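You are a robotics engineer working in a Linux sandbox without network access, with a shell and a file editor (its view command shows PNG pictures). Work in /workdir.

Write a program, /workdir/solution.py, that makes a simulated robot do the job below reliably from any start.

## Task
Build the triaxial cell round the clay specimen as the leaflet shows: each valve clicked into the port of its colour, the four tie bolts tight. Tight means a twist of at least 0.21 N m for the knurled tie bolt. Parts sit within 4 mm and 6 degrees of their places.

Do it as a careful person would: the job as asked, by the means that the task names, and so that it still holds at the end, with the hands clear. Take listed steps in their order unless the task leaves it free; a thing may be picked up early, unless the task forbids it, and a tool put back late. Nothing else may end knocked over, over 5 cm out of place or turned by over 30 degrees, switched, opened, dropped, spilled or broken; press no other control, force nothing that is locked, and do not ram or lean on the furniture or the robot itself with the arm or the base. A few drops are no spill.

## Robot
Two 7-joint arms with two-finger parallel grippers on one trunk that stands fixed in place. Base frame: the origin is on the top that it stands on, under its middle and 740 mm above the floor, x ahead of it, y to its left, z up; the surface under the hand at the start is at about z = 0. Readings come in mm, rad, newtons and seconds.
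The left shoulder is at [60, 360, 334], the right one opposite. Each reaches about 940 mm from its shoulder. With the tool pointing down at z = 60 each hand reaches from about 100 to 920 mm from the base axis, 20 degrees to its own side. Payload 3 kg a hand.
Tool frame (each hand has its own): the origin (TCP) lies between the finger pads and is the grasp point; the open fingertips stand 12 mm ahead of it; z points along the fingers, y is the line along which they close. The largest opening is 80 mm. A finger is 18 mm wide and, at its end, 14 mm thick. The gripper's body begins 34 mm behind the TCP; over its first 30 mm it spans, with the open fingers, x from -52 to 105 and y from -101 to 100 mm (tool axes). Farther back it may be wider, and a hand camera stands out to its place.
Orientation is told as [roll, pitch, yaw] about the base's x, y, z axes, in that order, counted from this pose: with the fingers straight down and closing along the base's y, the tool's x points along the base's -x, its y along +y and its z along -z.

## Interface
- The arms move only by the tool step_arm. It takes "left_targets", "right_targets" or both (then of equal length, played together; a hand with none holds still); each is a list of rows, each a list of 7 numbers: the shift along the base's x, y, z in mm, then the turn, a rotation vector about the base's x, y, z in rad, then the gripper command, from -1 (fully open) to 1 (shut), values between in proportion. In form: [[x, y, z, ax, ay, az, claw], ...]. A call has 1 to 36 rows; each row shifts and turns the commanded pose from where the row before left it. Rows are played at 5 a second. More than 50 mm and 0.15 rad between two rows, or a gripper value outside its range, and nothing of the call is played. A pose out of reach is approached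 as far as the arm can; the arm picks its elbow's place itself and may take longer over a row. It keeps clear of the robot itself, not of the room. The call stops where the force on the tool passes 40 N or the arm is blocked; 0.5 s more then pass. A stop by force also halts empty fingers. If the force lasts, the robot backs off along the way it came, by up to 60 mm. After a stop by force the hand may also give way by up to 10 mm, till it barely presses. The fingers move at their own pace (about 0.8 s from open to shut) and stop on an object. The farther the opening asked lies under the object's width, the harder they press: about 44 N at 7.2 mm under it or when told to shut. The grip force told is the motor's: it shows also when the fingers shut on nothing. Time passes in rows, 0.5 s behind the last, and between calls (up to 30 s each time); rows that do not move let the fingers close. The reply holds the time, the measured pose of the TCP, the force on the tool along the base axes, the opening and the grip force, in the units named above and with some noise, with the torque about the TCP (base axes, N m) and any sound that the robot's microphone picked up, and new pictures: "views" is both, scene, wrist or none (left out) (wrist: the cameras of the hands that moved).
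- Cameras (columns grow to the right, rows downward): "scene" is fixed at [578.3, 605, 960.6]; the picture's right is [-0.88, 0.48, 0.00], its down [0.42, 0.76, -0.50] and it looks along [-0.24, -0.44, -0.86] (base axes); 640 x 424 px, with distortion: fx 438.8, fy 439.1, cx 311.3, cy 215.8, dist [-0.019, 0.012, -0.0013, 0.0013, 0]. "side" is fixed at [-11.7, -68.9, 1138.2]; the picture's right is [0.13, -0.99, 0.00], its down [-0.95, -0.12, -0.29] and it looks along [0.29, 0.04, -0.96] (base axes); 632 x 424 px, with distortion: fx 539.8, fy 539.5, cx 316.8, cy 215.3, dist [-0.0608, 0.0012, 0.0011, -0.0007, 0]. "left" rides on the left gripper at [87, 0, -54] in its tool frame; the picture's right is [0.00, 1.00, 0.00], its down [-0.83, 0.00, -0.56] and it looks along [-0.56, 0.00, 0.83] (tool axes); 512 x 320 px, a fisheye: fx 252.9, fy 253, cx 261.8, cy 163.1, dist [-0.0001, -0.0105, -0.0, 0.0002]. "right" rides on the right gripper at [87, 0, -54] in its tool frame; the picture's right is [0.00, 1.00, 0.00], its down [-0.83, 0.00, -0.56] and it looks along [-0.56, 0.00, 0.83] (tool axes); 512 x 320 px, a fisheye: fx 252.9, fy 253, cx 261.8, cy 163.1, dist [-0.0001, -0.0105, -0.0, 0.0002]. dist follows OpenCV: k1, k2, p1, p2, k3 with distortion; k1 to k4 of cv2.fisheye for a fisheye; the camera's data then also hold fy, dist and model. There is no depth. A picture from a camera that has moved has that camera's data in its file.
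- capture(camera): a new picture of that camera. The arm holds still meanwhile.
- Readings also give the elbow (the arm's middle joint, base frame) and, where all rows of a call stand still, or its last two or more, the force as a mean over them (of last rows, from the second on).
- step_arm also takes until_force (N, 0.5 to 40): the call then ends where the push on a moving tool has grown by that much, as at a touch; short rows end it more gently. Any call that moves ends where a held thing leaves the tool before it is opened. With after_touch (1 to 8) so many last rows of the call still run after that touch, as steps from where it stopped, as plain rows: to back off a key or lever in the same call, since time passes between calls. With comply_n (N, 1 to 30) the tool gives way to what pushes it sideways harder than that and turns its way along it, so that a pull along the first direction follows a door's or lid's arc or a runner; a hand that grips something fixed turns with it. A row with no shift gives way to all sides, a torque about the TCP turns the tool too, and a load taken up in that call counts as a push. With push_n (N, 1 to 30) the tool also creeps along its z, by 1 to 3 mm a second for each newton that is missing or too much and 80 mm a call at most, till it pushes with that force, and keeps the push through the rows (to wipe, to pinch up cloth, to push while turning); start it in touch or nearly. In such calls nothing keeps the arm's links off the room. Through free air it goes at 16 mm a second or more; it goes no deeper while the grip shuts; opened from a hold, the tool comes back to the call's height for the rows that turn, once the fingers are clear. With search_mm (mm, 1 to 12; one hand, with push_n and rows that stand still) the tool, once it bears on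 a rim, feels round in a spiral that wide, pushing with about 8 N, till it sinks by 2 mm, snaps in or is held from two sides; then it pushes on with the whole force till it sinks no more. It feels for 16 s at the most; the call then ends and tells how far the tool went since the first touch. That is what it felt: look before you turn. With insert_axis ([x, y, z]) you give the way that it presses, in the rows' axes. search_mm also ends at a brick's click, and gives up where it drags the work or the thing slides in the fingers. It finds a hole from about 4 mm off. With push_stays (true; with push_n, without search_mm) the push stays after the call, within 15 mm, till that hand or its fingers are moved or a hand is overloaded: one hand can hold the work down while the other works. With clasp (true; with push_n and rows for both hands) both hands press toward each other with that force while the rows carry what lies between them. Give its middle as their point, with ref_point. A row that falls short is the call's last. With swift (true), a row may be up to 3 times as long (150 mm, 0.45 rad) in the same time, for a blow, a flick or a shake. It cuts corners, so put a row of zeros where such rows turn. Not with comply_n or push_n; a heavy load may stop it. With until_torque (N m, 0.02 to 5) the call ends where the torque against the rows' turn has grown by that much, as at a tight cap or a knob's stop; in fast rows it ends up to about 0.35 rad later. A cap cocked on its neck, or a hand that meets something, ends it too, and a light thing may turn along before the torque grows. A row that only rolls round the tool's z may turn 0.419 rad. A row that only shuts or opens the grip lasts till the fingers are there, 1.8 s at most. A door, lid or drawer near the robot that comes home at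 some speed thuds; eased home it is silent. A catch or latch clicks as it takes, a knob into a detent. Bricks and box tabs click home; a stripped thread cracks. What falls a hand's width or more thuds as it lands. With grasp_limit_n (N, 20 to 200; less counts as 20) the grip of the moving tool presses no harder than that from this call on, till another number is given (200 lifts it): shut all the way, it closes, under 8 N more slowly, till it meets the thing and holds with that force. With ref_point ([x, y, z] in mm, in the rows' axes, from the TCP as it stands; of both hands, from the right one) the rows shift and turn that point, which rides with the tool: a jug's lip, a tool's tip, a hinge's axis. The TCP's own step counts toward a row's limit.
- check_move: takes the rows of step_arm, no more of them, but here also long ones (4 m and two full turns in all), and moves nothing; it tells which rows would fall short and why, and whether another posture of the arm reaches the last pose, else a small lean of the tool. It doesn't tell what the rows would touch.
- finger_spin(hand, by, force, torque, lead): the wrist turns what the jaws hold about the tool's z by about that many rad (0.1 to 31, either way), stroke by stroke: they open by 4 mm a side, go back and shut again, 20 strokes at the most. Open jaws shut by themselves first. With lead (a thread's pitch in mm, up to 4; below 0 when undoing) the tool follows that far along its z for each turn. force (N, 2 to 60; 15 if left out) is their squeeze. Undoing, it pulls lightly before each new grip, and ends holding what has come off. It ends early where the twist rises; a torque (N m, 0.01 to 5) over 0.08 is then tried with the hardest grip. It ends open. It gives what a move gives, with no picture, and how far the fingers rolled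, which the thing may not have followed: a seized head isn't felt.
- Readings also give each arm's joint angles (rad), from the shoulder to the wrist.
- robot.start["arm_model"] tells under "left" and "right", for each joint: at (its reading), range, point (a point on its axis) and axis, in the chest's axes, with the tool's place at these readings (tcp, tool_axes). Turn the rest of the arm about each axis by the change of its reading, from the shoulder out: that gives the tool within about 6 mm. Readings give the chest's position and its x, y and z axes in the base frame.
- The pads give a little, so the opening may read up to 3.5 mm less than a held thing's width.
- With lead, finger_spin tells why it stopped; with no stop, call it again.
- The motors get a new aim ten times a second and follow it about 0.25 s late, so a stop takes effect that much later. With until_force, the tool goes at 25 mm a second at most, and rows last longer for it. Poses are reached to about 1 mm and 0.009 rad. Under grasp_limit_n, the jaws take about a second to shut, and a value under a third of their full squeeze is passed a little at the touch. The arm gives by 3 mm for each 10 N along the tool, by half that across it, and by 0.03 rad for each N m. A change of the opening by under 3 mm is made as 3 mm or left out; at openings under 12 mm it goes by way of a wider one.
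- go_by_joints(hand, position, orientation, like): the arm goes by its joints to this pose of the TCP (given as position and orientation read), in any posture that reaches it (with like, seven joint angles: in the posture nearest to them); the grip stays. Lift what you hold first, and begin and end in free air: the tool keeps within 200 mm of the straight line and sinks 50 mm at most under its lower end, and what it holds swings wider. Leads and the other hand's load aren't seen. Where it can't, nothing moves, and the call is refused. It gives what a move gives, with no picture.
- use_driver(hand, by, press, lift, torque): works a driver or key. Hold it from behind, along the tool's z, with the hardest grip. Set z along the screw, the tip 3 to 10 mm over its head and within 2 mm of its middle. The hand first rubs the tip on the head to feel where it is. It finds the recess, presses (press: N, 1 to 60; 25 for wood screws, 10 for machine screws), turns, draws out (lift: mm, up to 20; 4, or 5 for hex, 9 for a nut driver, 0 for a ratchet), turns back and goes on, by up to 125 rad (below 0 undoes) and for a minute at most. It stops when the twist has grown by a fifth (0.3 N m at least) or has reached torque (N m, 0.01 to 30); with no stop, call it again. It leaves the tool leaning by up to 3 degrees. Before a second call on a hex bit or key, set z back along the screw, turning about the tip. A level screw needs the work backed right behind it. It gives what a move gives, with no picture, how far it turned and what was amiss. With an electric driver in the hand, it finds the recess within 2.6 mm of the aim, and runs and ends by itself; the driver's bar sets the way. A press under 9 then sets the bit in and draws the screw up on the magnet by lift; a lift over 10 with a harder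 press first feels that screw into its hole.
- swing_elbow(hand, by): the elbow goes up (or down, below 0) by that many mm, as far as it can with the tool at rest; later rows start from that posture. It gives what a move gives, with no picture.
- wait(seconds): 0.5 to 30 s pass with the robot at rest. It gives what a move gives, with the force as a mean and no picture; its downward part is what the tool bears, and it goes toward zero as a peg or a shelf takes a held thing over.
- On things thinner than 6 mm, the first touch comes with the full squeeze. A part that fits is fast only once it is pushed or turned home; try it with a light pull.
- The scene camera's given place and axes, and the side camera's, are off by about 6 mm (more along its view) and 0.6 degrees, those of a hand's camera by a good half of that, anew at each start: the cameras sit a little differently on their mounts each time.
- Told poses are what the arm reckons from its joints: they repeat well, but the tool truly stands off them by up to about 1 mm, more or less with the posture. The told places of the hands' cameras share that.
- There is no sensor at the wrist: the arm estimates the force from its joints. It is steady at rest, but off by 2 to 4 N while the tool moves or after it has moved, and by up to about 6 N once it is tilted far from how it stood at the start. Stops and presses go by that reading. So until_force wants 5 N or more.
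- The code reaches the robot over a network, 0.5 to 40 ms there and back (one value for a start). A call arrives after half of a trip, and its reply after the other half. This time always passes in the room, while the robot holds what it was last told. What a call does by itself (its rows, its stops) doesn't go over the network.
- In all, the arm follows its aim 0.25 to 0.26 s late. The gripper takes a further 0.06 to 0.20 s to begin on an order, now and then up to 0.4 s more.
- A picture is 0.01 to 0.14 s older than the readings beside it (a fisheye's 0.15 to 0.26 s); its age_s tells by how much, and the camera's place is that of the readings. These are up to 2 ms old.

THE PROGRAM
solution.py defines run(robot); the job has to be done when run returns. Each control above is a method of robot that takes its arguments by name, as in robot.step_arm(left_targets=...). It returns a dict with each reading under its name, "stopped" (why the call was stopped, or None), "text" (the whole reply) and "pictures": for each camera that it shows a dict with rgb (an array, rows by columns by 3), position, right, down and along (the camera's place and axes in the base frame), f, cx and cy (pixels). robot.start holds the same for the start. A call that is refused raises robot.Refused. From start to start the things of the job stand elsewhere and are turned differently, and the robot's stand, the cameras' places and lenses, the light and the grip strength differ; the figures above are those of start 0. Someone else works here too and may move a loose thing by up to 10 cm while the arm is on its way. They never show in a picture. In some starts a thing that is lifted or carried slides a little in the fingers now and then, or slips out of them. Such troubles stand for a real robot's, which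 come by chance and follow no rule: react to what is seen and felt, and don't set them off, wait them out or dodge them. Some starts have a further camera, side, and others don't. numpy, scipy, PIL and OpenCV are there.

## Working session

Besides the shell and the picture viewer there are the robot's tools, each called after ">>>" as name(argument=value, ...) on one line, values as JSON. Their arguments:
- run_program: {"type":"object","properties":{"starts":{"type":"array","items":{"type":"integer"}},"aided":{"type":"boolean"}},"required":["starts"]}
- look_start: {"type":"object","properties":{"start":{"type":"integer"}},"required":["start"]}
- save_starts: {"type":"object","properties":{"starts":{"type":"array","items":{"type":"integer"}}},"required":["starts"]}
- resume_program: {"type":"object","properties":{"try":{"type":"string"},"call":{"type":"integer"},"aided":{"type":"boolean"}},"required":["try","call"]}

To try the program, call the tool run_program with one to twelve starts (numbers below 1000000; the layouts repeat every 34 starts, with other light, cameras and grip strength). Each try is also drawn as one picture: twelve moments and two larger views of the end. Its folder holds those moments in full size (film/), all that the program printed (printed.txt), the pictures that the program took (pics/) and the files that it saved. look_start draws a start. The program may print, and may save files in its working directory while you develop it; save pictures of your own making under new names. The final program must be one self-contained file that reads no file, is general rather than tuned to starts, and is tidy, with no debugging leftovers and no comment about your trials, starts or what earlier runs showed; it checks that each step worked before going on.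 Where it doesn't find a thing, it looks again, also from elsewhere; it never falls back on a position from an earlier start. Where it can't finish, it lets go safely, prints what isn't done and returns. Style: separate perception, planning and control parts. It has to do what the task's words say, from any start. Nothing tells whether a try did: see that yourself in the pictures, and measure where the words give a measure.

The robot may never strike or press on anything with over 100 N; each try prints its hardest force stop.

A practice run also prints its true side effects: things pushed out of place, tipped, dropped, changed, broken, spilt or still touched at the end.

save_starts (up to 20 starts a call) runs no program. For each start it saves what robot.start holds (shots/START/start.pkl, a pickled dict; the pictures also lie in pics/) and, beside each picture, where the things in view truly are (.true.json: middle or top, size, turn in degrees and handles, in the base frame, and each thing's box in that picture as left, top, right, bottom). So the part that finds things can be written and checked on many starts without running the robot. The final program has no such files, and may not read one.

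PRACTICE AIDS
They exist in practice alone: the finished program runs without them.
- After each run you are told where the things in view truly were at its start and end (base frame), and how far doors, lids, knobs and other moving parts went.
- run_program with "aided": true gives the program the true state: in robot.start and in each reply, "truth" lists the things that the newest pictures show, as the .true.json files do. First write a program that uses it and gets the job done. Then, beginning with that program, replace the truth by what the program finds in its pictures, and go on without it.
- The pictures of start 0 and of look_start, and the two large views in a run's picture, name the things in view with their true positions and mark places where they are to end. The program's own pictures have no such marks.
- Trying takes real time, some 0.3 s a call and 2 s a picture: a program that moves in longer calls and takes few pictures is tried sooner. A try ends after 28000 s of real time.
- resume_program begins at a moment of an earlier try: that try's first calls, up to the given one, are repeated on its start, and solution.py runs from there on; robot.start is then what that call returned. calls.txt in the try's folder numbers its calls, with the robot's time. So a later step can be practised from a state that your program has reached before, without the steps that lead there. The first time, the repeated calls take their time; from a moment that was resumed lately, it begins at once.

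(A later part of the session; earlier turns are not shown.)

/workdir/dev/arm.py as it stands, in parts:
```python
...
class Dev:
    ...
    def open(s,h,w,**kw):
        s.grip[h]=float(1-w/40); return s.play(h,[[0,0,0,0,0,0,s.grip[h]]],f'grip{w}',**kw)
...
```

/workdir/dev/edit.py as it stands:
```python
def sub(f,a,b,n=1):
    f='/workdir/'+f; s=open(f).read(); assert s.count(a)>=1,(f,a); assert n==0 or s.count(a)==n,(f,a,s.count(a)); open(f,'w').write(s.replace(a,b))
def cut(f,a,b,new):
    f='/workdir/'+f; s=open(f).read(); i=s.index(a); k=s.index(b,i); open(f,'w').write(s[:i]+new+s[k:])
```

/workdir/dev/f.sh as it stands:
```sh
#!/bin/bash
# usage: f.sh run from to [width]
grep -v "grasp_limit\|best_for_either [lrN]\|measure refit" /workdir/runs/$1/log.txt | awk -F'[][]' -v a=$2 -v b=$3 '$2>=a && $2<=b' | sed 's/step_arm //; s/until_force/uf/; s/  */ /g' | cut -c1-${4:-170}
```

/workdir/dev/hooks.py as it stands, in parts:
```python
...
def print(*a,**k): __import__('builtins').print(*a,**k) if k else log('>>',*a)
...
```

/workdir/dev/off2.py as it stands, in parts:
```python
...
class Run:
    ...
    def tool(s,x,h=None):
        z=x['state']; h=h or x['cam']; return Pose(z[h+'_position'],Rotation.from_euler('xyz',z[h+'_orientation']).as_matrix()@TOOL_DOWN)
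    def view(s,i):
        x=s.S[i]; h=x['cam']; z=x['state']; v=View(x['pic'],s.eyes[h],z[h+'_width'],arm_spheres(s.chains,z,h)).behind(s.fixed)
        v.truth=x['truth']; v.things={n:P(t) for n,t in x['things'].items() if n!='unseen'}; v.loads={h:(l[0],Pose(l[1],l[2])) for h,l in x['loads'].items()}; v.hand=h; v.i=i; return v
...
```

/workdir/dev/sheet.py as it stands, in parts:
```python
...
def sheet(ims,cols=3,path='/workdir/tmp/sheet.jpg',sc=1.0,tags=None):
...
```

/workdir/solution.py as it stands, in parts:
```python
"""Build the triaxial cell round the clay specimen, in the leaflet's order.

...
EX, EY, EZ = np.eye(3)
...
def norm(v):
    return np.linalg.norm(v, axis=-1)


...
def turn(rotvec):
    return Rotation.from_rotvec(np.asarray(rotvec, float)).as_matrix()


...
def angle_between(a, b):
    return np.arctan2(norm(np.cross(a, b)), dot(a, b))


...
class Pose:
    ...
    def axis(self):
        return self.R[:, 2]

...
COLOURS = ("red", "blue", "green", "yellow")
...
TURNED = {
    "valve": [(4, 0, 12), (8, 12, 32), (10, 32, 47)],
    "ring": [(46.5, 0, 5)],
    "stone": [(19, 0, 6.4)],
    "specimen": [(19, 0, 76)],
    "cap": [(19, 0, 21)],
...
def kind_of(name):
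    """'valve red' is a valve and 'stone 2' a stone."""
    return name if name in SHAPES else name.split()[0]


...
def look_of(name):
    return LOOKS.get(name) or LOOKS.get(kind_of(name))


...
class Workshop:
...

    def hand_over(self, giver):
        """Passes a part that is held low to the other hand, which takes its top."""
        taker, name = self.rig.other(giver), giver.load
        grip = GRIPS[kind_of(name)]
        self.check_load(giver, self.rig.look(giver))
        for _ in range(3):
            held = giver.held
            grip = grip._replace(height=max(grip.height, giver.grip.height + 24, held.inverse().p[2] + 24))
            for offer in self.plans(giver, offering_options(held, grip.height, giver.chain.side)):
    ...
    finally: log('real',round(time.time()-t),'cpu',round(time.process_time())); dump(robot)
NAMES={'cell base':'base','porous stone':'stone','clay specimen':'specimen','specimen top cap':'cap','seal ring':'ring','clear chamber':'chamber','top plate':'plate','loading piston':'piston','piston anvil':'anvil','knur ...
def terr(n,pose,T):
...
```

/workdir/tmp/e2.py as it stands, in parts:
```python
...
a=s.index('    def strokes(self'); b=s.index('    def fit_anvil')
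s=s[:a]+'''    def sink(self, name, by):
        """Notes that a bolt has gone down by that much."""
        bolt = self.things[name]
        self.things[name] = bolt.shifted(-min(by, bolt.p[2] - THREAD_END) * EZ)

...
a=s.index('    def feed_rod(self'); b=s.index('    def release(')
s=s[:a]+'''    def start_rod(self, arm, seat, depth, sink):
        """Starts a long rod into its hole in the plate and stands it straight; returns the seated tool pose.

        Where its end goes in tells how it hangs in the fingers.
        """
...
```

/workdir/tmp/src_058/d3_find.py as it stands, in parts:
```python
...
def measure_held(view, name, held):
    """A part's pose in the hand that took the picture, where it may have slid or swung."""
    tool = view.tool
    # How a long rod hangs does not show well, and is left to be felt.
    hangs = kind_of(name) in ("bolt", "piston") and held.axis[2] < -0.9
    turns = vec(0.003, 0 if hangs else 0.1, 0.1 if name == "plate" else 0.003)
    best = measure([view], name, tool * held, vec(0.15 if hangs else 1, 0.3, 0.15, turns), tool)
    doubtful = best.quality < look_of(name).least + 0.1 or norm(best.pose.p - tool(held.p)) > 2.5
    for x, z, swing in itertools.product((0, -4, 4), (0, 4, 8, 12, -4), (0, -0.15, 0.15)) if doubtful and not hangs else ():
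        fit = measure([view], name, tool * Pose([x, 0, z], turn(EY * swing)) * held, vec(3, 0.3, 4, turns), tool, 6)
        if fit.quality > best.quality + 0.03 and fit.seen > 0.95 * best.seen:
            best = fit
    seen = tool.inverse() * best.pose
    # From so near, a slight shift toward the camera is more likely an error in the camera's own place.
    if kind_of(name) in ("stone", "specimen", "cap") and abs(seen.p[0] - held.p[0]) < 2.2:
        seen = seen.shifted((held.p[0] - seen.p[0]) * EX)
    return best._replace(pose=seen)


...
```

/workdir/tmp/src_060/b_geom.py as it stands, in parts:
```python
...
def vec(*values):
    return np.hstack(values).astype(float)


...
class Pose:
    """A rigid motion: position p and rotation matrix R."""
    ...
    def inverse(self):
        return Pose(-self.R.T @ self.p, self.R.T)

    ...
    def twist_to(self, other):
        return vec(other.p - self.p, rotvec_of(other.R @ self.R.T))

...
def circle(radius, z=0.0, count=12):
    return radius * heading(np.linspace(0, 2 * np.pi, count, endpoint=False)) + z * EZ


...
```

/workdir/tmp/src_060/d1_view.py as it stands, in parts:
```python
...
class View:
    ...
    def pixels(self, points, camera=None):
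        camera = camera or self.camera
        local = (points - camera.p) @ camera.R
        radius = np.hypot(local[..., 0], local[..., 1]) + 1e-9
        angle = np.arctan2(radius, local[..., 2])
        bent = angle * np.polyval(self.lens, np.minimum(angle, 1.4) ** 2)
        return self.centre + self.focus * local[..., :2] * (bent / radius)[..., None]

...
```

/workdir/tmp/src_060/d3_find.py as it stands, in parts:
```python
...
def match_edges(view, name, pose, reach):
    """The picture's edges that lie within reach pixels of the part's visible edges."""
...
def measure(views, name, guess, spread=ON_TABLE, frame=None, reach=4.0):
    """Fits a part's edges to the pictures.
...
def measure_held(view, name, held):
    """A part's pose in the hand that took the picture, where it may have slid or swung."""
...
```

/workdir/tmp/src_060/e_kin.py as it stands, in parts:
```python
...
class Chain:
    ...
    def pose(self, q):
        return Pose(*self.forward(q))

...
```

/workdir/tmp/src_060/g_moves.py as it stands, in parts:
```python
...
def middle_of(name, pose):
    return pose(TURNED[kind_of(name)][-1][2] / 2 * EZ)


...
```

```bash
cd /workdir && cat src/h_ctrl.py; tail -3 runs/060_start36/printed.txt; tail -3 runs/060_start36/log.txt | cut -c1-200;  tail -3 runs/060_start72/log.txt | cut -c1-300; dmesg 2>/dev/null | tail -5
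```

```text
# ============================================================================
# Control
# ============================================================================

class Trouble(Exception):
    """A step did not go as planned; it can be tried again."""


class Arm:
    """One arm with its gripper and camera."""

    OPEN = 80.0

    def __init__(self, rig, hand):
        self.rig, self.robot, self.hand = rig, rig.robot, hand
        self.chain = Chain(rig.robot.start, hand)
        self.eye = Eye()
        if hand in rig.robot.start["pictures"]:
            self.eye.note(self.pose, rig.robot.start["pictures"][hand])
        self.asked_opening = self.OPEN
        self.load = self.held = self.grip = None
        self.way_out = None
        self.shunned = []

    def reading(self, name):
        return np.array(self.rig.reply[f"{self.hand}_{name}"], float)

    @property
    def q(self):
        return self.reading("joint angles")

    @property
    def pose(self):
        return Pose(self.reading("position"), Rotation.from_euler("xyz", self.reading("orientation")).as_matrix() @ TOOL_DOWN)

    @property
    def opening(self):
        return float(self.reading("width"))

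    @property
    def force(self):
        return self.reading("wrist_force")

    @property
    def holds(self):
        return self.load is not None and self.asked_opening == 0 and self.opening > 0.45 * self.grip.width

    def carried(self, opening=None, load=True):
        """Spheres round all that rides with the tool."""
        parts = [self.chain.hand, finger_spheres(self.opening if opening is None else opening)]
        if load and self.load:
            parts.append(load_spheres(self.load, self.held))
        return np.vstack(parts)

    def spheres(self, q=None, load=True):
        """Spheres round the whole arm, as it stands or in posture q."""
        carried = self.carried(load=load)
        centres = self.chain.spheres(self.q if q is None else q, carried)
        return np.c_[centres, vec(self.chain.links[:, 3], carried[:, 3])]

    def call(self, control, **arguments):
        try:
            self.rig.reply = getattr(self.robot, control)(**arguments)
        except self.robot.Refused as refusal:
            raise Trouble(f"{control} was refused: {refusal}") from None
        self.rig.sounds += [line for line in self.rig.reply["text"].splitlines() if line.startswith("heard")]
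        return self.rig.reply

    def play(self, twists, **options):
        """Plays rows; returns why they were stopped, or None."""
        rows = [[*map(float, twist), 1 - 2 * self.asked_opening / self.OPEN] for twist in twists]
        for first in range(0, len(rows), 36):
            reply = self.call("step_arm", **{f"{self.hand}_targets": rows[first:first + 36]}, **options)
            if reply["stopped"]:
                return reply["stopped"]
        return None

    def shift(self, twist, speed, **options):
        count = int(np.ceil(max(norm(twist[:3]) / (speed / 5), norm(twist[3:]) / 0.1, 1)))
        return self.play([twist / count] * count, **options)

    def glide(self, pose, speed=100.0, **options):
        """A straight move that is meant to meet nothing.  After a push, the first try falls short."""
        for _ in range(2):
            stopped = self.shift(self.pose.twist_to(pose), speed, **options)
            if stopped:
                raise Trouble(f"the {self.hand} hand was stopped: {stopped}")
            if norm(self.pose.p - pose.p) < 5:
                return
        raise Trouble(f"the {self.hand} hand does not get there")

    def way_to(self, pose, along=0.0):
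        """The shift that a point that far up the load, or else the TCP, has to make to get to a tool pose."""
        point = self.held(along * EZ) if self.load else np.zeros(3)
        return pose(point) - self.pose(point)

    def settle(self, pose, within=0.7, along=0.0):
        """Trims the tool's pose, which a single move reaches to about 1 mm."""
        for _ in range(3):
            way = self.way_to(pose, along)
            if norm(self.pose.twist_to(pose)[3:]) > 0.011:
                self.glide(pose, 40)
            elif norm(way) > within:
                self.glide(self.pose.shifted(way), 40)

    def feel(self, by, force=6.0, speed=10.0):
        """Moves until the tool is pushed back with that force; tells whether it was."""
        return self.shift(vec(by, 0, 0, 0), speed, until_force=force) is not None

    def set_opening(self, opening, force=None):
        self.asked_opening = float(np.clip(opening, 0, self.OPEN))
        self.play([np.zeros(6)], **({} if force is None else {"grasp_limit_n": force}))

    def starts_thread(self, angle):
        """Presses a screw down and gives it a first turn; tells by a light pull whether it is fast now."""
        start = self.pose
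        self.shift(vec(2 * start.axis, 0, 0, 0), 10)
        self.roll(angle, 0.3)
        self.shift(vec(-5 * start.axis, 0, 0, 0), 10)
        return self.pose.p[2] < start.p[2] + 1.3

    def roll(self, angle, step=0.4, **options):
        """Turns about the tool's own axis, clockwise as seen from the wrist."""
        count = int(np.ceil(abs(angle) / step))
        return self.play([vec(0, 0, 0, self.pose.axis * angle / count)] * count, **options)

    def rolled_since(self, pose):
        """How far the upright tool has turned clockwise from that pose."""
        return (pose.yaw - self.pose.yaw + 0.3) % (2 * np.pi) - 0.3

    def wind(self, angle, step):
        """Turns what the jaws hold, unless it resists; returns how far it went and whether it did resist."""
        start = self.pose
        stopped = self.roll(angle, step, until_torque=0.3)
        if stopped and "torque" not in stopped:
            raise Trouble(f"the {self.hand} hand was stopped in a turn: {stopped}")
        return self.rolled_since(start), stopped is not None

    def rest(self, seconds=0.5):
        self.call("wait", seconds=seconds)

    def go_to_posture(self, q, halvings=5):
        """A straight joint move.  One that is refused is made in halves, a short one by rows."""
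        pose = self.chain.pose(q)
        try:
            reply = self.call("go_by_joints", hand=self.hand, position=pose.p.tolist(),
                              orientation=Rotation.from_matrix(pose.R @ TOOL_DOWN).as_euler("xyz").tolist(),
                              like=self.chain.to_ask_for(q).tolist())
        except Trouble:
            if np.abs(q - self.q).max() < 0.12:
                return self.glide(pose)
            if not halvings:
                raise
            self.go_to_posture((self.q + q) / 2, halvings - 1)
            return self.go_to_posture(q, halvings - 1)
        if reply["stopped"]:
            raise Trouble(f"the {self.hand} arm was stopped on its way: {reply['stopped']}")

    def distance_from(self, q):
        """How far any part of the arm is from where it would be in posture q."""
        here, there = self.chain.spheres(np.array([self.q, q]), self.chain.hand)
        return norm(here - there).max()


class Rig:
    """Both arms, and what is known of the things around them."""

    def __init__(self, robot):
        self.robot, self.reply = robot, robot.start
        self.arms = {hand: Arm(self, hand) for hand in ("left", "right")}
        self.things = {}
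        self.sounds = []
        self.rng = np.random.default_rng(0)

    def other(self, arm):
        return self.arms["right" if arm.hand == "left" else "left"]

    def room(self, arm, without=(), other_q=None):
        other = self.other(arm)
        spheres = other.spheres(other_q, other.load not in without)
        return Room(arm.chain, other.chain, spheres, solids_of(self.things, without), arm.shunned)

    def look(self, arm):
        """A picture from an arm's camera, taken at rest."""
        arm.rest()
        picture = self.robot.capture(camera=arm.hand)["pictures"][arm.hand]
        arm.eye.note(arm.pose, picture)
        links = arm.spheres()[np.flatnonzero(arm.chain.link_of < 4)]
        view = View(picture, arm.eye, arm.opening, np.vstack([links, self.other(arm).spheres(load=False)]))
        return view.behind(MAST + [s for a in self.arms.values() for s in robot_solids(a.chain)])

    def travel(self, arm, goal, roughly=3.0):
        """Takes an arm to a posture through free air."""
        for tries in range(1, 5):
            if arm.distance_from(goal) < roughly * tries:
                return
            path = Router(self.room(arm), arm.q, goal, arm.carried(), arm.load is not None, self.rng).route()
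            if path is None:
                raise Trouble(f"no way for the {arm.hand} arm")
            for leg in [leg for a, b in zip([arm.q] + path, path) for leg in legs(arm.chain, a, b)]:
                arm.go_to_posture(leg)
                if arm.distance_from(leg) > 30:
                    break
            else:
                return
        raise Trouble(f"the {arm.hand} arm does not take the planned posture")


[ 117.7]    calibrate right q0.97 [237.8  149.98   0.  ] -96.60 [ 1.52 -3.19 -0.81] [-0.24  0.07  0.09]
[ 140.9] >> Trouble: the left arm does not take the planned posture.
[ 140.9] == recover
```

```bash
cd /workdir && dev/f.sh 060_start66 2440 2670 200 | grep -v "step_arm {'until_force': 6.0}" | awk 'NR<32 || /anvil|>>|==/' | head -90
```

```text
[2451.1] around anvil #138 q0.79 n97 moved [-0.1 -0.7 0. ] err [ 0.1 -0.7 -0. ] tilt 0.0/0
[2451.1] reach_for anvil grasps left cost 0.9 own 0.0 park -1.9 able ['left', 'right']
[2455.9] {'uf': 9} L p=[52.3, -188.8, 15.2] F=[-2.7, 0.7, 1.0] Tz=-0.14 w=40.0 g=0.0 
[2468.5] held anvil #139 q0.59 n72 moved [ 4.87 -0.01 0.44 -0. 11.81 0. ] err [-2. 0.5 2.8] tilt 11.9/0 before err [ 0.5 -0.1 3.5] tilt 0.0/0
[2468.5] around plate #139 q0.81 n165 moved [-0.2 -0.1 0. ] err [-0.3 -0.1 0. ] tilt 0.0/0 yaw -0.1
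[2474.1] held anvil #140 q0.63 n74 moved [ 3.24 -0.11 -1.29 0. -7.85 -0. ] err [-7.3 1.3 2.4] tilt 7.9/12 before err [-2.5 0.1 1.9] tilt 0.1/12
[2474.1] around plate #140 q0.84 n169 moved [0.4 0.3 0. ] err [0.1 0.2 0. ] tilt 0.0/0 yaw -0.2
[2480.7] held anvil #141 q0.59 n83 moved [ 6.94 -0.04 -3.6 0.01 2.38 -0. ] err [-13.2 3.2 6.1] tilt 2.5/4 before err [-6.7 1.5 3. ] tilt 0.1/4
[2480.7] around plate #141 q0.84 n192 moved [-0.3 -0.1 0. ] err [-0.3 0.1 0. ] tilt 0.0/0 yaw -0.2
[2485.8] {'uf': 6.0} L p=[409.5, 181.3, 280.9] F=[-0.6, 1.2, 0.2] Tz=-0.23 w=25.2 g=29.5 @ 4 (left hand): touch
[2485.8] lower short 12.2 end off [ 0.5 -0.4 12.2] end [396.3 184.6 268.3]
[2491.4] {'uf': 6.0} L p=[409.1, 182.3, 280.8] F=[-2.5, -0.2, 0.5] Tz=-0.17 w=25.2 g=29.1 @ 5 (left hand): touch
[2491.4] lower short 6.4 end off [0.6 0.2 6.4] end [395.9 185.6 268.2]
[2494.1] {'uf': 6.0} L p=[408.7, 181.5, 280.9] F=[-1.0, -0.3, -0.3] Tz=-0.2 w=25.2 g=29.0 @ 5 (left hand): touch
[2494.1] lower short 6.5 end off [0.6 0.1 6.5] end [395.5 184.8 268.3]
[2496.4] {'uf': 6.0} L p=[408.1, 182.3, 280.8] F=[-1.2, -0.2, 0.6] Tz=-0.24 w=25.2 g=28.9 @ 4 (left hand): touch
[2496.4] lower short 6.4 end off [0.4 0.2 6.4] end [394.9 185.6 268.2]
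[2500.0] {'uf': 6.0} L p=[410.8, 181.5, 280.6] F=[-0.6, -0.8, -0.8] Tz=-0.23 w=25.2 g=28.9 @ 5 (left hand): touch
[2500.0] lower short 6.2 end off [ 0.5 -0.6 6.2] end [397.6 184.8 268. ]
[2505.6] {'uf': 6.0} L p=[408.6, 181.0, 280.7] F=[-0.1, 0.2, -0.1] Tz=-0.13 w=25.2 g=28.8 @ 5 (left hand): touch
[2505.6] lower short 6.3 end off [0.5 0.3 6.3] end [395.4 184.3 268.1]
[2511.0] {'uf': 6.0} L p=[409.8, 183.2, 280.7] F=[-1.7, -0.4, 1.6] Tz=-0.05 w=25.2 g=28.9 @ 4 (left hand): touch
[2511.0] lower short 6.3 end off [0.1 0.2 6.3] end [396.6 186.5 268.1]
[2516.4] {'uf': 6.0} L p=[407.5, 181.1, 280.7] F=[-1.3, -0.4, 1.8] Tz=-0.11 w=25.2 g=29.1 @ 5 (left hand): touch
[2516.4] lower short 6.3 end off [ 0.2 -0.2 6.3] end [394.3 184.4 268.1]
[2521.7] {'uf': 6.0} L p=[409.8, 179.6, 280.6] F=[-0.9, 0.0, 1.8] Tz=-0.02 w=25.2 g=29.4 @ 5 (left hand): touch
[2521.7] lower short 6.2 end off [ 0.2 -0.5 6.2] end [396.6 182.9 268. ]
[2527.0] {'uf': 6.0} L p=[408.5, 183.4, 280.5] F=[-0.5, 0.0, 1.3] Tz=-0.24 w=25.2 g=29.6 @ 5 (left hand): touch
[2527.0] lower short 6.1 end off [0.6 0.3 6.1] end [395.3 186.7 267.9]
[2531.6] {'uf': 6.0} L p=[410.6, 182.2, 280.6] F=[-0.9, 1.3, 1.8] Tz=-0.08 w=25.2 g=29.0 @ 5 (left hand): touch
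[2531.6] lower short 6.2 end off [ 0.1 -0. 6.2] end [397.4 185.5 268. ]
[2604.5] >> Trouble: the anvil does not find its way in.
[2604.5] == recover
[2608.2] == fit_anvil anvil
[2611.2] held anvil #142 q0.65 n91 moved [ 2.62 0.58 -1.45 -0.03 9.21 0.05] err [-13.7 4.1 6.3] tilt 9.2/5 before err [-12.9 3.3 5.3] tilt 0.2/5
[2619.0] held anvil #143 q0.53 n90 moved [-0.11 0.07 0.02 -0.01 -0.13 0.01] err [-14.1 4.2 3.6] tilt 0.2/4 before err [-14.2 4.2 3.6] tilt 0.2/4
[2646.3] around anvil #144 q0.36 n137 moved [-0.1 0.5 0. ] err [-96.5 -5.3 251.6] tilt 0.0/180
[2652.2] around anvil #145 q0.55 n47 moved [-1.5 1.3 0. ] err [-97.4 -6. 251.6] tilt 0.0/180
[2652.2] inspect anvil ok
[2652.2] >> The cell is built.
[2652.2] == recover
```

```bash
cd /workdir && sed -n 110,195p src/d3_find.py; cat dev/sheet.py; grep -h "held anvil" runs/0[56]*/log.txt | cut -c1-150 | awk '{$1=$2="";print}' | tail -40; cd dev; python3 sheet.py 060_start66 "[139,140,141,142,144,145]" 2 1
```

```text
ON_TABLE, ASKEW = vec(20, 20, 0, 0, 0, 0.3), vec(20, 20, 8, 0.08, 0.08, 0.3)


def measure(views, name, guess, spread=ON_TABLE, frame=None, reach=4.0):
    """Fits a part's edges to the pictures.

    spread tells how far it may have shifted along and turned about the axes of frame.
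    The quality is the share of its visible edges that the pictures bear out.
    """
    frame = frame or Pose(guess.p)
    held = frame.inverse() * guess

    def posed(x):
        return frame * Pose(x[:3], turn(x[3:])) * held

    x = np.zeros(6)
    for window in [w for w in (9.0, 6.0, 4.0, 3.0, 2.0, 1.5) if w <= reach]:
        found = [match_edges(v, name, posed(x), window) for v in views]
        strength = np.concatenate([m.strength for m in found])
        if len(strength) < 8:
            return Measure(guess, 0.0, len(strength))
        x = solve(lambda x: np.concatenate([misfit(m, posed(x)) for m in found]), strength, x, spread, window / 2)
    off = np.concatenate([misfit(m, posed(x)) for m in found])
    return Measure(posed(x), np.mean(strength * ramp(np.abs(off), 1.4, 0.7)), len(off))


def measure_around(views, name, guess):
    """Measures a part that rests on the table, from several starts round the guess if need be."""
    best = measure(views, name, guess, reach=6)
    for shift in np.vstack([circle(4, 0, 6), circle(8, 0, 8)]):
        if best.quality > 0.65:
            break
        fit = measure(views, name, guess.shifted(shift), reach=6)
        if fit.quality > best.quality + 0.08:
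            best = fit
    return best


def measure_held(view, name, held):
    """A part's pose in the hand that took the picture, where it may have slid or swung."""
    tool = view.tool
    # How a long rod hangs does not show well, and is left to be felt.
    hangs = kind_of(name) in ("bolt", "piston") and held.axis[2] < -0.9
    turns = vec(0.003, 0 if hangs else 0.1, 0.1 if name == "plate" else 0.003)
    best = measure([view], name, tool * held, vec(0.15 if hangs else 1, 0.3, 0.15, turns), tool)
    doubtful = best.quality < look_of(name).least + 0.1 or norm(best.pose.p - tool(held.p)) > 2.5
    for x, z, swing in itertools.product((0, -4, 4), (0, 4, 8, 12, -4), (0, -0.15, 0.15)) if doubtful and not hangs else ():
        fit = measure([view], name, tool * Pose([x, 0, z], turn(EY * swing)) * held, vec(3, 0.3, 4, turns), tool, 6)
        if fit.quality > best.quality + 0.03 and fit.seen > 0.95 * best.seen:
            best = fit
    seen = tool.inverse() * best.pose
    # From so near, a slight shift toward the camera is more likely an error in the camera's own place.
    if kind_of(name) in FACE_TO_FACE and abs(seen.p[0] - held.p[0]) < 2.2:
        seen = seen.shifted((held.p[0] - seen.p[0]) * EX)
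    return best._replace(pose=seen)


def calibrate(views, base):
    """Corrects a hand camera's mount by pictures of the base from several sides."""
    eye = views[0].eye
    spread = vec(4, 4, 4, 0.006, 0.006, 0.006, 20, 20, 0.3)
    x = vec(Pose().twist_to(eye.correction), 0, 0, 0)

    def posed(x):
        return Pose().nudged(x[:6]), base.nudged(vec(x[6:8], 0, 0, 0, x[8]))

    def residuals(x):
        correction, pose = posed(x)
        return np.concatenate([misfit(m, pose, m.view.told * correction) for m in found])

    own = []
    for view in views:
        rough = search([view], LOOKS["base"].rests[0], base(PORTS[0]), 15, count=1)
        own.append(measure([view], "base", rough[0][1] if rough else base, vec(9, 9, 5, 0.01, 0.01, 0.05)))
    found = [match_edges(v, "base", m.pose, 1.5) for v, m in zip(views, own) if m.quality > 0.5]
    if len(found) < 3:
        return None
    strength = np.concatenate([m.strength for m in found])
    for scale in (30, 5, 1.5, 0.7):
        x = solve(residuals, strength, x, spread, scale)
    (eye.correction, pose), eye.calibrated = posed(x), True
    return Measure(pose, np.mean(strength * ramp(np.abs(residuals(x)), 1.4, 0.7)), len(strength))


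import sys,pickle,numpy as np,cv2,glob
def lastrun(pat='*'): return sorted(glob.glob('/workdir/runs/'+pat))[-1]
def sheet(ims,cols=3,path='/workdir/tmp/sheet.jpg',sc=1.0,tags=None):
    out=[]
    H=max(i.shape[0] for i in ims); W=max(i.shape[1] for i in ims)
    for k,im in enumerate(ims):
        b=np.zeros((H,W,3),np.uint8); b[:im.shape[0],:im.shape[1]]=im if im.ndim==3 else im[...,None]
        b=cv2.resize(b,None,fx=sc,fy=sc,interpolation=cv2.INTER_CUBIC if sc>1 else cv2.INTER_AREA)
        if tags: cv2.putText(b,str(tags[k]),(4,16),0,0.55,(0,255,255),1,cv2.LINE_AA)
        out.append(b)
    while len(out)%cols: out.append(np.zeros_like(out[0]))
    cv2.imwrite(path,np.vstack([np.hstack(out[i:i+cols]) for i in range(0,len(out),cols)]),[1,92])
if __name__=='__main__':
    S=pickle.load(open(lastrun(sys.argv[1])+'/shots.pkl','rb'))
    idx=eval(sys.argv[2]) if len(sys.argv)>2 else range(len(S))
    sheet([S[i]['pic']['rgb'][:,:,::-1] for i in idx],int(sys.argv[3]) if len(sys.argv)>3 else 3,sc=float(sys.argv[4]) if len(sys.argv)>4 else 1,tags=[f"{i} {S[i]['tag']}" for i in idx])
def planeview(p,c,ex,ey,half,sc=5,grid=10):
    from geo import project
    g=np.arange(-half,half,1/sc); U,V=np.meshgrid(g,-g)
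    P=np.asarray(c,float)+U[...,None]*np.asarray(ex,float)+V[...,None]*np.asarray(ey,float); uv=project(p,P).astype(np.float32)
    im=cv2.remap(np.ascontiguousarray(p['rgb'][:,:,::-1]),uv[...,0],uv[...,1],cv2.INTER_CUBIC)
    if grid:
        for a in np.arange(-(half//grid)*grid,half,grid):
            for b in np.arange(-(half//grid)*grid,half,grid):
                cv2.circle(im,(int(round((a+half)*sc)),int(round((half-b)*sc))),2 if (a==0 or b==0) else 1,(255,0,255),-1)
    return im
def circles(p,c,spec,sc=4,half=70,axis=(0,0,1)):
    from geo import project
    axis=np.array(axis,float); e1=np.cross(axis,[0.3,0.2,0.1] if abs(axis[2])>.9 else [0,0,1]); e1/=np.linalg.norm(e1); e2=np.cross(axis,e1)
    u0=project(p,np.array(c,float)+axis*np.mean([z for r,z in spec]))
    M=np.array([[sc,0,sc*(half-u0[0])],[0,sc,sc*(half-u0[1])]])
    im=cv2.warpAffine(np.ascontiguousarray(p['rgb'][:,:,::-1]),M,(2*half*sc,2*half*sc),flags=cv2.INTER_CUBIC)
    t=np.linspace(0,2*np.pi,48,endpoint=False)
    for r,z in spec:
        for u in project(p,np.array(c,float)+axis*z+r*(np.cos(t)[:,None]*e1+np.sin(t)[:,None]*e2)):
            q=M@[*u,1]; cv2.circle(im,(int(q[0]*16),int(q[1]*16)),14,(255,0,255),-1,cv2.LINE_AA,4)
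    return im
  anvil #124 q0.80 n68 moved [ 0.2 -0.22 0.04 -0. 1.05 -0. ] err [ 0.6 -0.2 -0.3] tilt 1.0/0 before err [ 0.6 -0. -0.3] tilt 0.1
  anvil #125 q0.82 n68 moved [-0.02 -0.04 0.02 -0. 0.01 -0. ] err [ 0.6 -0.8 0.2] tilt 0.3/1 before err [ 0.6 -0.7 0.3] tilt 0.3
  anvil #111 q0.77 n65 moved [-1.36 0.06 0.05 -0. -1.64 -0. ] err [-1.4 -0.9 0. ] tilt 1.7/0 before err [-0.3 -0.9 0.1] tilt 0.1
  anvil #112 q0.76 n65 moved [-0.11 0.03 0.08 -0. 0.01 -0. ] err [-0.8 -0.9 -0.6] tilt 0.2/2 before err [-0.7 -0.8 -0.5] tilt 0.2
  anvil #118 q0.76 n67 moved [-1.49 0.04 0.04 0.01 -1.55 0. ] err [-1.3 -0.2 0.1] tilt 1.5/0 before err [-0.1 -0.1 0.1] tilt 0.1
  anvil #119 q0.75 n66 moved [-0.11 -0. 0.07 0. 0.11 0. ] err [-1.8 0. -0.1] tilt 0.2/1 before err [-1.7 -0. 0. ] tilt 0.3
  anvil #373 q0.76 n74 moved [-1.56 -0.05 0.09 -0.01 -1.37 -0. ] before
  anvil #198 q0.71 n64 moved [-0.87 0.02 0.06 0. -1.89 0. ] err [-0.5 -0.5 0.1] tilt 2.2/0 before err [-0.1 -0.3 0.2] tilt 0.5
  anvil #128 q0.75 n68 moved [-0.19 -0.18 0.07 -0.01 1.79 -0. ] err [-0.4 -1.4 -0.1] tilt 1.6/0 before err [-0.2 -0.9 0. ] tilt 0.2
  anvil #129 q0.79 n67 moved [ 0.04 -0.08 0.09 -0.01 0.25 0. ] err [-0. -1.6 -0.4] tilt 0.1/2 before err [ 0.1 -1.6 -0.3] tilt 0.3
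  anvil #116 q0.69 n67 moved [-0.35 -0.05 -0.02 0.02 -3.36 0. ] err [-1.4 0.2 2.1] tilt 3.3/1 before err [-1.1 0.2 2.1] tilt 0.1
  anvil #117 q0.80 n70 moved [-2.47 0.07 3.15 0.01 3.75 0. ] err [ 1.5 -0. -0.9] tilt 4.0/3 before err [-1.4 0.6 2.4] tilt 0.3
  anvil #125 q0.75 n66 moved [-0.64 -0.04 0.07 0.01 -1.65 0. ] err [-0.5 0.4 -0.4] tilt 1.5/0 before err [-0.1 0.4 -0.3] tilt 0.1
  anvil #126 q0.77 n66 moved [ 0.04 -0.07 0.1 -0. 0.24 0. ] err [-0. 0.3 -0.8] tilt 0.3/2 before err [-0. 0.3 -0.7] tilt 0.2
  anvil #139 q0.59 n72 moved [ 4.87 -0.01 0.44 -0. 11.81 0. ] err [-2. 0.5 2.8] tilt 11.9/0 before err [ 0.5 -0.1 3.5] tilt 0.
  anvil #140 q0.63 n74 moved [ 3.24 -0.11 -1.29 0. -7.85 -0. ] err [-7.3 1.3 2.4] tilt 7.9/12 before err [-2.5 0.1 1.9] tilt 0.
  anvil #141 q0.59 n83 moved [ 6.94 -0.04 -3.6 0.01 2.38 -0. ] err [-13.2 3.2 6.1] tilt 2.5/4 before err [-6.7 1.5 3. ] tilt
  anvil #142 q0.65 n91 moved [ 2.62 0.58 -1.45 -0.03 9.21 0.05] err [-13.7 4.1 6.3] tilt 9.2/5 before err [-12.9 3.3 5.3] ti
  anvil #143 q0.53 n90 moved [-0.11 0.07 0.02 -0.01 -0.13 0.01] err [-14.1 4.2 3.6] tilt 0.2/4 before err [-14.2 4.2 3.6] ti
  anvil #112 q0.80 n66 moved [-0.74 0.08 -0. 0. 1.55 0. ] err [ 0.7 -0.9 0.1] tilt 1.5/0 before err [-0.3 -0.7 0.1] tilt 0.3
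  anvil #113 q0.76 n66 moved [-0.13 -0.02 0.01 0. -0.2 0. ] err [ 0.7 -0.9 -0. ] tilt 0.2/1 before err [ 0.6 -0.8 -0. ] tilt 0.1
  anvil #115 q0.69 n67 moved [-0.6 -0. 0. -0.02 0.45 0. ] err [0.7 0.1 0.1] tilt 0.5/0 before err [0. 0.3 0.1] tilt 0.0/0
  anvil #116 q0.74 n68 moved [-0.05 -0.04 0.02 -0.02 0.07 0. ] err [ 1.3 -0.8 0. ] tilt 0.5/0 before err [ 1.3 -0.8 0.1] tilt 0.5
```

View /workdir/tmp/sheet.jpg

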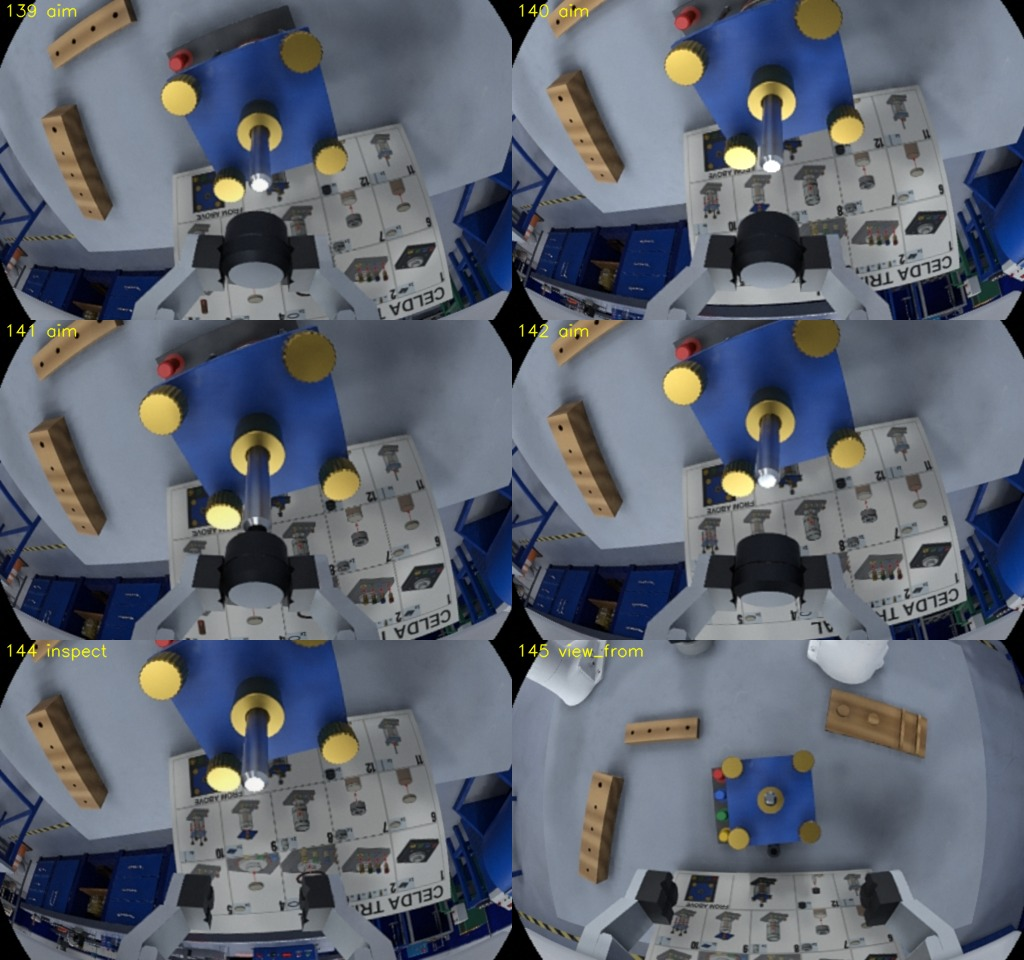

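```bash
cd /workdir && cat dev/off2.py; cat > dev/t_anv.py <<'EOF'
from off2 import *
from sheet import sheet
def draw(v,name,pose,sc=4,half=55):
    c=v.pixels(middle_of(name,pose)); M=np.array([[sc,0,sc*(half-c[0])],[0,sc,sc*(half-c[1])]])
    im=cv2.warpAffine((255*(v.rgb[:,:,::-1]/255.)**0.55).astype(np.uint8),M,(2*half*sc,2*half*sc),flags=cv2.INTER_CUBIC)
    m=match_edges(v,name,pose,1.5)
    for u,s in zip(v.pixels(pose(m.points)),m.strength):
        q=M@[*u,1]; cv2.circle(im,(int(q[0]),int(q[1])),2,(0,255,0) if s>0.5 else (255,0,255),-1)
    return im
if __name__=='__main__':
  ims=[];tags=[]
  for pat,i in(('060_start66',139),('060_start74',112),('060_start41',124)):
    r=Run(pat); i=[k for k,s in enumerate(r.S) if any(l[0]=='anvil' for l in s['loads'].values())][0]; v=r.view(i); l=list(r.S[i]['loads'].values())[0]; held=Pose(l[1],l[2])
    for z in(0,3.5) if '66' in pat else (0,):
        f=measure([v],'anvil',v.tool*Pose([0,0,z])*held,vec(1,0.3,1,0.003,0.02,0.003),v.tool); print(pat,z,f.quality,f.seen,held.twist_to(v.tool.inverse()*f.pose).round(2))
        ims.append(draw(v,'anvil',f.pose)); tags.append(f'{pat} {z}')
  sheet(ims,2,tags=tags)
EOF
cd dev; python3 t_anv.py
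```

```text
from off import *
def P(t): return Pose(*t)
class Run:
    def __init__(s,pat):
        s.d=d=sorted(glob.glob('/workdir/runs/'+pat))[-1]
        s.S=pickle.load(open(d+'/shots.pkl','rb')); s.st=pickle.load(open(d+'/start.pkl','rb')); e=pickle.load(open(d+'/end.pkl','rb'))
        s.things={n:P(t) for n,t in e['things'].items()}
        s.chains={h:Chain(s.st,h) for h in('left','right')}; s.eyes={h:Eye() for h in s.chains}
        for x in s.S: s.eyes[x['cam']].note(s.tool(x),x['pic'])
        for h,y in s.eyes.items(): y.correction=P(e['eyes'][h][:2]); y.white=e['eyes'][h][2]; y.calibrated=True
        s.fixed=MAST+robot_solids(s.chains['left'])+robot_solids(s.chains['right'])
    def tool(s,x,h=None):
        z=x['state']; h=h or x['cam']; return Pose(z[h+'_position'],Rotation.from_euler('xyz',z[h+'_orientation']).as_matrix()@TOOL_DOWN)
    def view(s,i):
        x=s.S[i]; h=x['cam']; z=x['state']; v=View(x['pic'],s.eyes[h],z[h+'_width'],arm_spheres(s.chains,z,h)).behind(s.fixed)
        v.truth=x['truth']; v.things={n:P(t) for n,t in x['things'].items() if n!='unseen'}; v.loads={h:(l[0],Pose(l[1],l[2])) for h,l in x['loads'].items()}; v.hand=h; v.i=i; return v
    def truth(s,idx):
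        T={}
        for i in idx:
            for t in s.S[i]['truth'] or []: T[(t['name'],tuple(t['centre']))]=t
        return list(T.values())
060_start66 0 0.27044041141271 70 [-0.62 -0.01 -0.85 -0.    0.01  0.  ]
060_start66 3.5 0.7955798202827722 69 [-0.71 -0.05  3.55  0.    0.01  0.  ]
060_start74 0 0.6907559072109396 68 [-0.68 -0.03  0.08 -0.    0.01 -0.  ]
060_start41 0 0.7737455536075073 68 [-0.79 -0.19  0.49 -0.    0.02 -0.  ]
```

View /workdir/tmp/sheet.jpg

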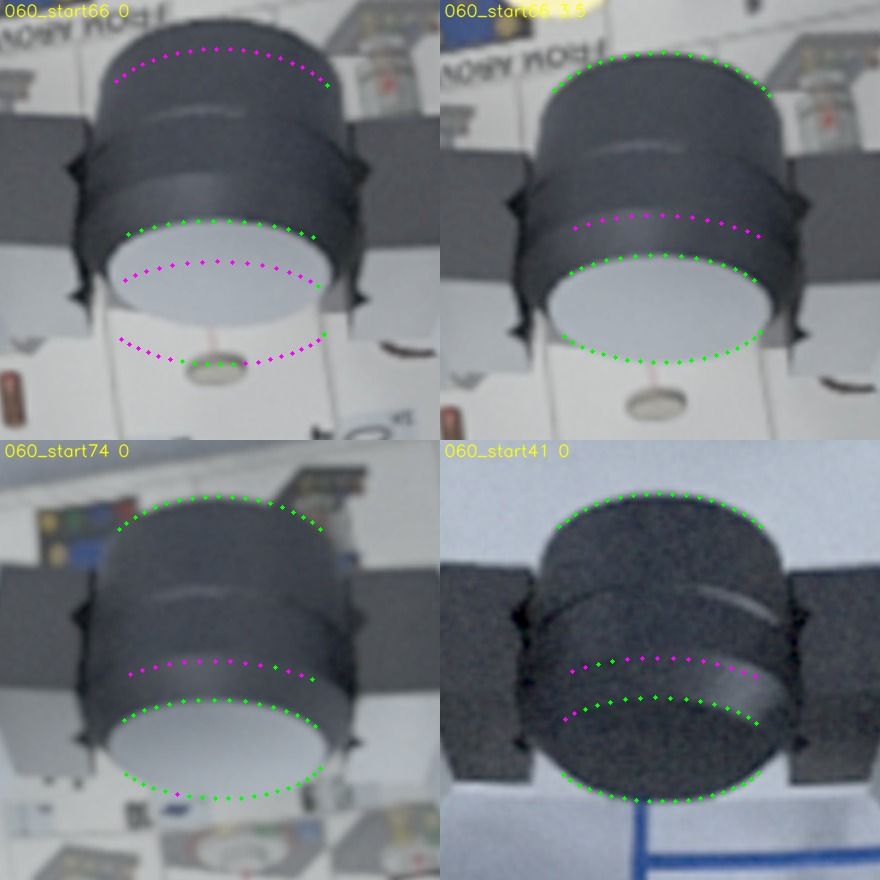

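```bash
cd /workdir && cat > tmp/e.py <<'EOF'
import sys; sys.path.insert(0,'/workdir/dev')
from edit import *
cut('src/d3_find.py','''    best = measure([view], name, tool * held, vec(0.15''','''    seen = tool.inverse() * best.pose''','''    fits = [measure([view], name, tool * held, vec(0.15 if hangs else 1, 0.3, 0.15, turns), tool)]
    doubtful = fits[0].quality < look_of(name).least + 0.15 or norm(fits[0].pose.p - tool(held.p)) > 2.5
    for x, z, swing in itertools.product((0, -4, 4), (0, 4, 8, 12, -4), (0, -0.15, 0.15)) if doubtful and not hangs else ():
        fits.append(measure([view], name, tool * Pose([x, 0, z], turn(EY * swing)) * held, vec(3, 0.3, 4, turns), tool, 6))

    def merit(fit):
        moved = (tool * held).twist_to(fit.pose)
        return fit.quality * min(fit.seen / max(fits[0].seen, 1), 1) - 0.003 * norm(moved[:3]) - 0.2 * norm(moved[3:])

    best = max(fits[1:] + fits[:1], key=lambda fit: merit(fit) + 0.03 * (fit is fits[0]))
''')
EOF
cp solution.py tmp/sol_old.py; python3 tmp/e.py; sed -n 150,172p src/d3_find.py; ./build.sh; cat > dev/t_held.py <<'EOF'
from off2 import *
import re,sys,collections
src=open('/workdir/tmp/src_060/d3_find.py').read(); old=src[src.index('def measure_held'):src.index('def calibrate')].replace('def measure_held','def old_held'); exec(old)
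NAMES={'porous stone':'stone','clay specimen':'specimen','specimen top cap':'cap','seal ring':'ring','clear chamber':'chamber','top plate':'plate','loading piston':'piston','piston anvil':'anvil','knurled tie bolt':'bolt',**{f'{c} valve':'valve' for c in COLOURS}}
def terr(n,pose,T):
    k=kind_of(n); mid=vec(0,0,23) if n=='plate' else vec(0,0,TURNED[k][-1][2]/2)
    c=[(pose(mid)-t['centre'],t) for t in T if NAMES.get(t['name'])==k]
    if not c: return None
    e,t=min(c,key=lambda x:norm(x[0])); return norm(e),abs(np.degrees(angle_between(pose.axis,EZ))-t['tilt'])
res=collections.defaultdict(list)
for d in sorted(glob.glob('/workdir/runs/'+sys.argv[1])):
    try: r=Run(d.split('/')[-1])
    except Exception: continue
    for i,s in enumerate(r.S):
        if s['tag'] in('aim','hand_over') and s['cam'] in s['loads'] and s['truth']:
            n,p,R=s['loads'][s['cam']]; held=Pose(p,R)
            if kind_of(n) in('bolt','piston') and held.axis[2]<-0.9: continue
            v=r.view(i); a,b=old_held(v,n,held),measure_held(v,n,held); ea,eb=terr(n,v.tool*a.pose,s['truth']),terr(n,v.tool*b.pose,s['truth'])
            if ea is None: continue
            res[kind_of(n)].append((*ea,*eb))
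            if abs(ea[0]-eb[0])>1 or abs(ea[1]-eb[1])>2 or eb[0]>3.2 or eb[1]>5: print(d[-12:],i,n,f'old {ea[0]:.1f} {ea[1]:.1f} q{a.quality:.2f} n{a.seen} new {eb[0]:.1f} {eb[1]:.1f} q{b.quality:.2f} n{b.seen} prior',np.round(terr(n,v.tool*held,s['truth']),1),flush=True)
for k,x in res.items(): print(k,len(x),np.mean(x,0).round(2),np.max(x,0).round(1))
EOF
cd dev; (OMP_NUM_THREADS=1 timeout 560 python3 t_held.py '060*' > ../tmp/a.txt 2>&1 & OMP_NUM_THREADS=1 timeout 560 python3 t_held.py '05[678]*' > ../tmp/b.txt 2>&1; wait); cat ../tmp/a.txt ../tmp/b.txt
```

```text
def measure_held(view, name, held):
    """A part's pose in the hand that took the picture, where it may have slid or swung."""
    tool = view.tool
    # How a long rod hangs does not show well, and is left to be felt.
    hangs = kind_of(name) in ("bolt", "piston") and held.axis[2] < -0.9
    turns = vec(0.003, 0 if hangs else 0.1, 0.1 if name == "plate" else 0.003)
    fits = [measure([view], name, tool * held, vec(0.15 if hangs else 1, 0.3, 0.15, turns), tool)]
    doubtful = fits[0].quality < look_of(name).least + 0.15 or norm(fits[0].pose.p - tool(held.p)) > 2.5
    for x, z, swing in itertools.product((0, -4, 4), (0, 4, 8, 12, -4), (0, -0.15, 0.15)) if doubtful and not hangs else ():
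        fits.append(measure([view], name, tool * Pose([x, 0, z], turn(EY * swing)) * held, vec(3, 0.3, 4, turns), tool, 6))

    def merit(fit):
        moved = (tool * held).twist_to(fit.pose)
        return fit.quality * min(fit.seen / max(fits[0].seen, 1), 1) - 0.003 * norm(moved[:3]) - 0.2 * norm(moved[3:])

    best = max(fits[1:] + fits[:1], key=lambda fit: merit(fit) + 0.03 * (fit is fits[0]))
    seen = tool.inverse() * best.pose
    # From so near, a slight shift toward the camera is more likely an error in the camera's own place.
    if kind_of(name) in FACE_TO_FACE and abs(seen.p[0] - held.p[0]) < 2.2:
        seen = seen.shifted((held.p[0] - seen.p[0]) * EX)
    return best._replace(pose=seen)


2833 solution.py
/060_start35 49 valve blue old 2.9 1.9 q0.69 n62 new 1.4 0.3 q0.86 n60 prior [2.9 6.2]
/060_start41 30 valve blue old 2.2 5.8 q0.75 n54 new 2.2 5.8 q0.75 n54 prior [0.6 0. ]
/060_start41 38 valve yellow old 3.9 1.7 q0.69 n76 new 0.6 0.4 q0.95 n78 prior [3.9 0.9]
/060_start41 56 valve red old 1.6 4.4 q0.65 n55 new 1.3 0.6 q0.77 n51 prior [3.6 0. ]
/060_start41 58 valve red old 2.9 6.4 q0.82 n56 new 2.9 6.4 q0.82 n56 prior [3.  6.4]
/060_start41 79 specimen old 0.7 57.4 q0.88 n110 new 0.7 57.4 q0.88 n110 prior [ 0.6 57.5]
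/060_start41 81 specimen old 1.4 179.2 q0.96 n121 new 1.4 179.2 q0.96 n121 prior [  1.2 179.9]
/060_start41 82 specimen old 1.7 178.8 q0.95 n121 new 1.7 178.8 q0.95 n121 prior [  1.7 178.9]
/060_start42 117 anvil old 1.8 1.0 q0.81 n70 new 9.4 2.1 q0.89 n64 prior [2.8 2.7]
/060_start66 31 valve blue old 1.6 1.1 q0.64 n62 new 7.6 8.0 q0.58 n60 prior [7.5 9.8]
/060_start66 139 anvil old 9.0 4.2 q0.61 n76 new 1.4 0.6 q0.80 n69 prior [3.5 0. ]
/060_start66 140 anvil old 7.8 4.1 q0.62 n75 new 1.7 0.8 q0.77 n69 prior [ 3.1 11.9]
/060_start66 141 anvil old 14.9 1.6 q0.58 n84 new 1.7 0.8 q0.80 n69 prior [7.5 3.9]
/060_start66 142 anvil old 15.7 4.2 q0.65 n92 new 15.5 4.2 q0.65 n91 prior [14.3  4.8]
/060_start66 143 anvil old 16.3 3.4 q0.56 n91 new 16.3 3.4 q0.56 n91 prior [15.2  3.8]
/060_start73 104 chamber old 0.7 179.6 q0.74 n687 new 0.7 179.6 q0.74 n687 prior [  1.3 179.9]
/060_start73 105 chamber old 0.6 179.8 q0.76 n689 new 0.6 179.8 q0.76 n689 prior [  0.5 179.9]
valve 162 [1.05 0.67 1.06 0.66] [3.9 6.4 7.6 8. ]
ring 18 [0.86 0.43 0.86 0.43] [1.8 0.8 1.8 0.8]
stone 36 [0.8  0.54 0.81 0.55] [1.8 2.1 1.8 2.1]
specimen 20 [ 0.96 21.17  0.96 21.17] [  1.7 179.2   1.7 179.2]
cap 18 [0.79 0.64 0.79 0.64] [1.2 1.8 1.2 1.8]
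chamber 18 [ 0.8  20.22  0.8  20.22] [  1.2 179.8   1.2 179.8]
plate 18 [0.8  0.36 0.8  0.36] [1.3 0.7 1.3 0.7]
anvil 15 [5.15 2.06 3.83 1.51] [16.3  4.2 16.3  4.2]
/057_start11 77 stone 2 old 3.5 2.9 q0.80 n84 new 3.5 2.9 q0.80 n84 prior [3.5 0.2]
s/057_start3 29 valve yellow old 0.2 0.7 q0.68 n67 new 1.6 1.3 q0.72 n67 prior [0.4 0.1]
s/057_start5 56 valve yellow old 2.9 0.3 q0.66 n62 new 1.8 2.8 q0.63 n64 prior [1.7 1. ]
valve 116 [1.   0.53 1.   0.56] [3.  1.8 3.  2.8]
ring 10 [1.15 0.62 1.18 0.35] [1.9 2.  1.9 0.8]
stone 24 [1.36 0.88 1.36 0.88] [3.5 2.9 3.5 2.9]
specimen 10 [1.19 0.41 1.19 0.41] [1.7 0.9 1.7 0.9]
cap 10 [0.82 0.58 0.82 0.58] [1.6 1.5 1.6 1.5]
chamber 8 [0.77 0.34 0.77 0.34] [1.2 0.6 1.2 0.6]
plate 8 [0.82 0.26 0.82 0.26] [1.3 0.5 1.3 0.5]
anvil 6 [1.31 1.24 1.31 1.24] [1.8 1.8 1.8 1.8]
```

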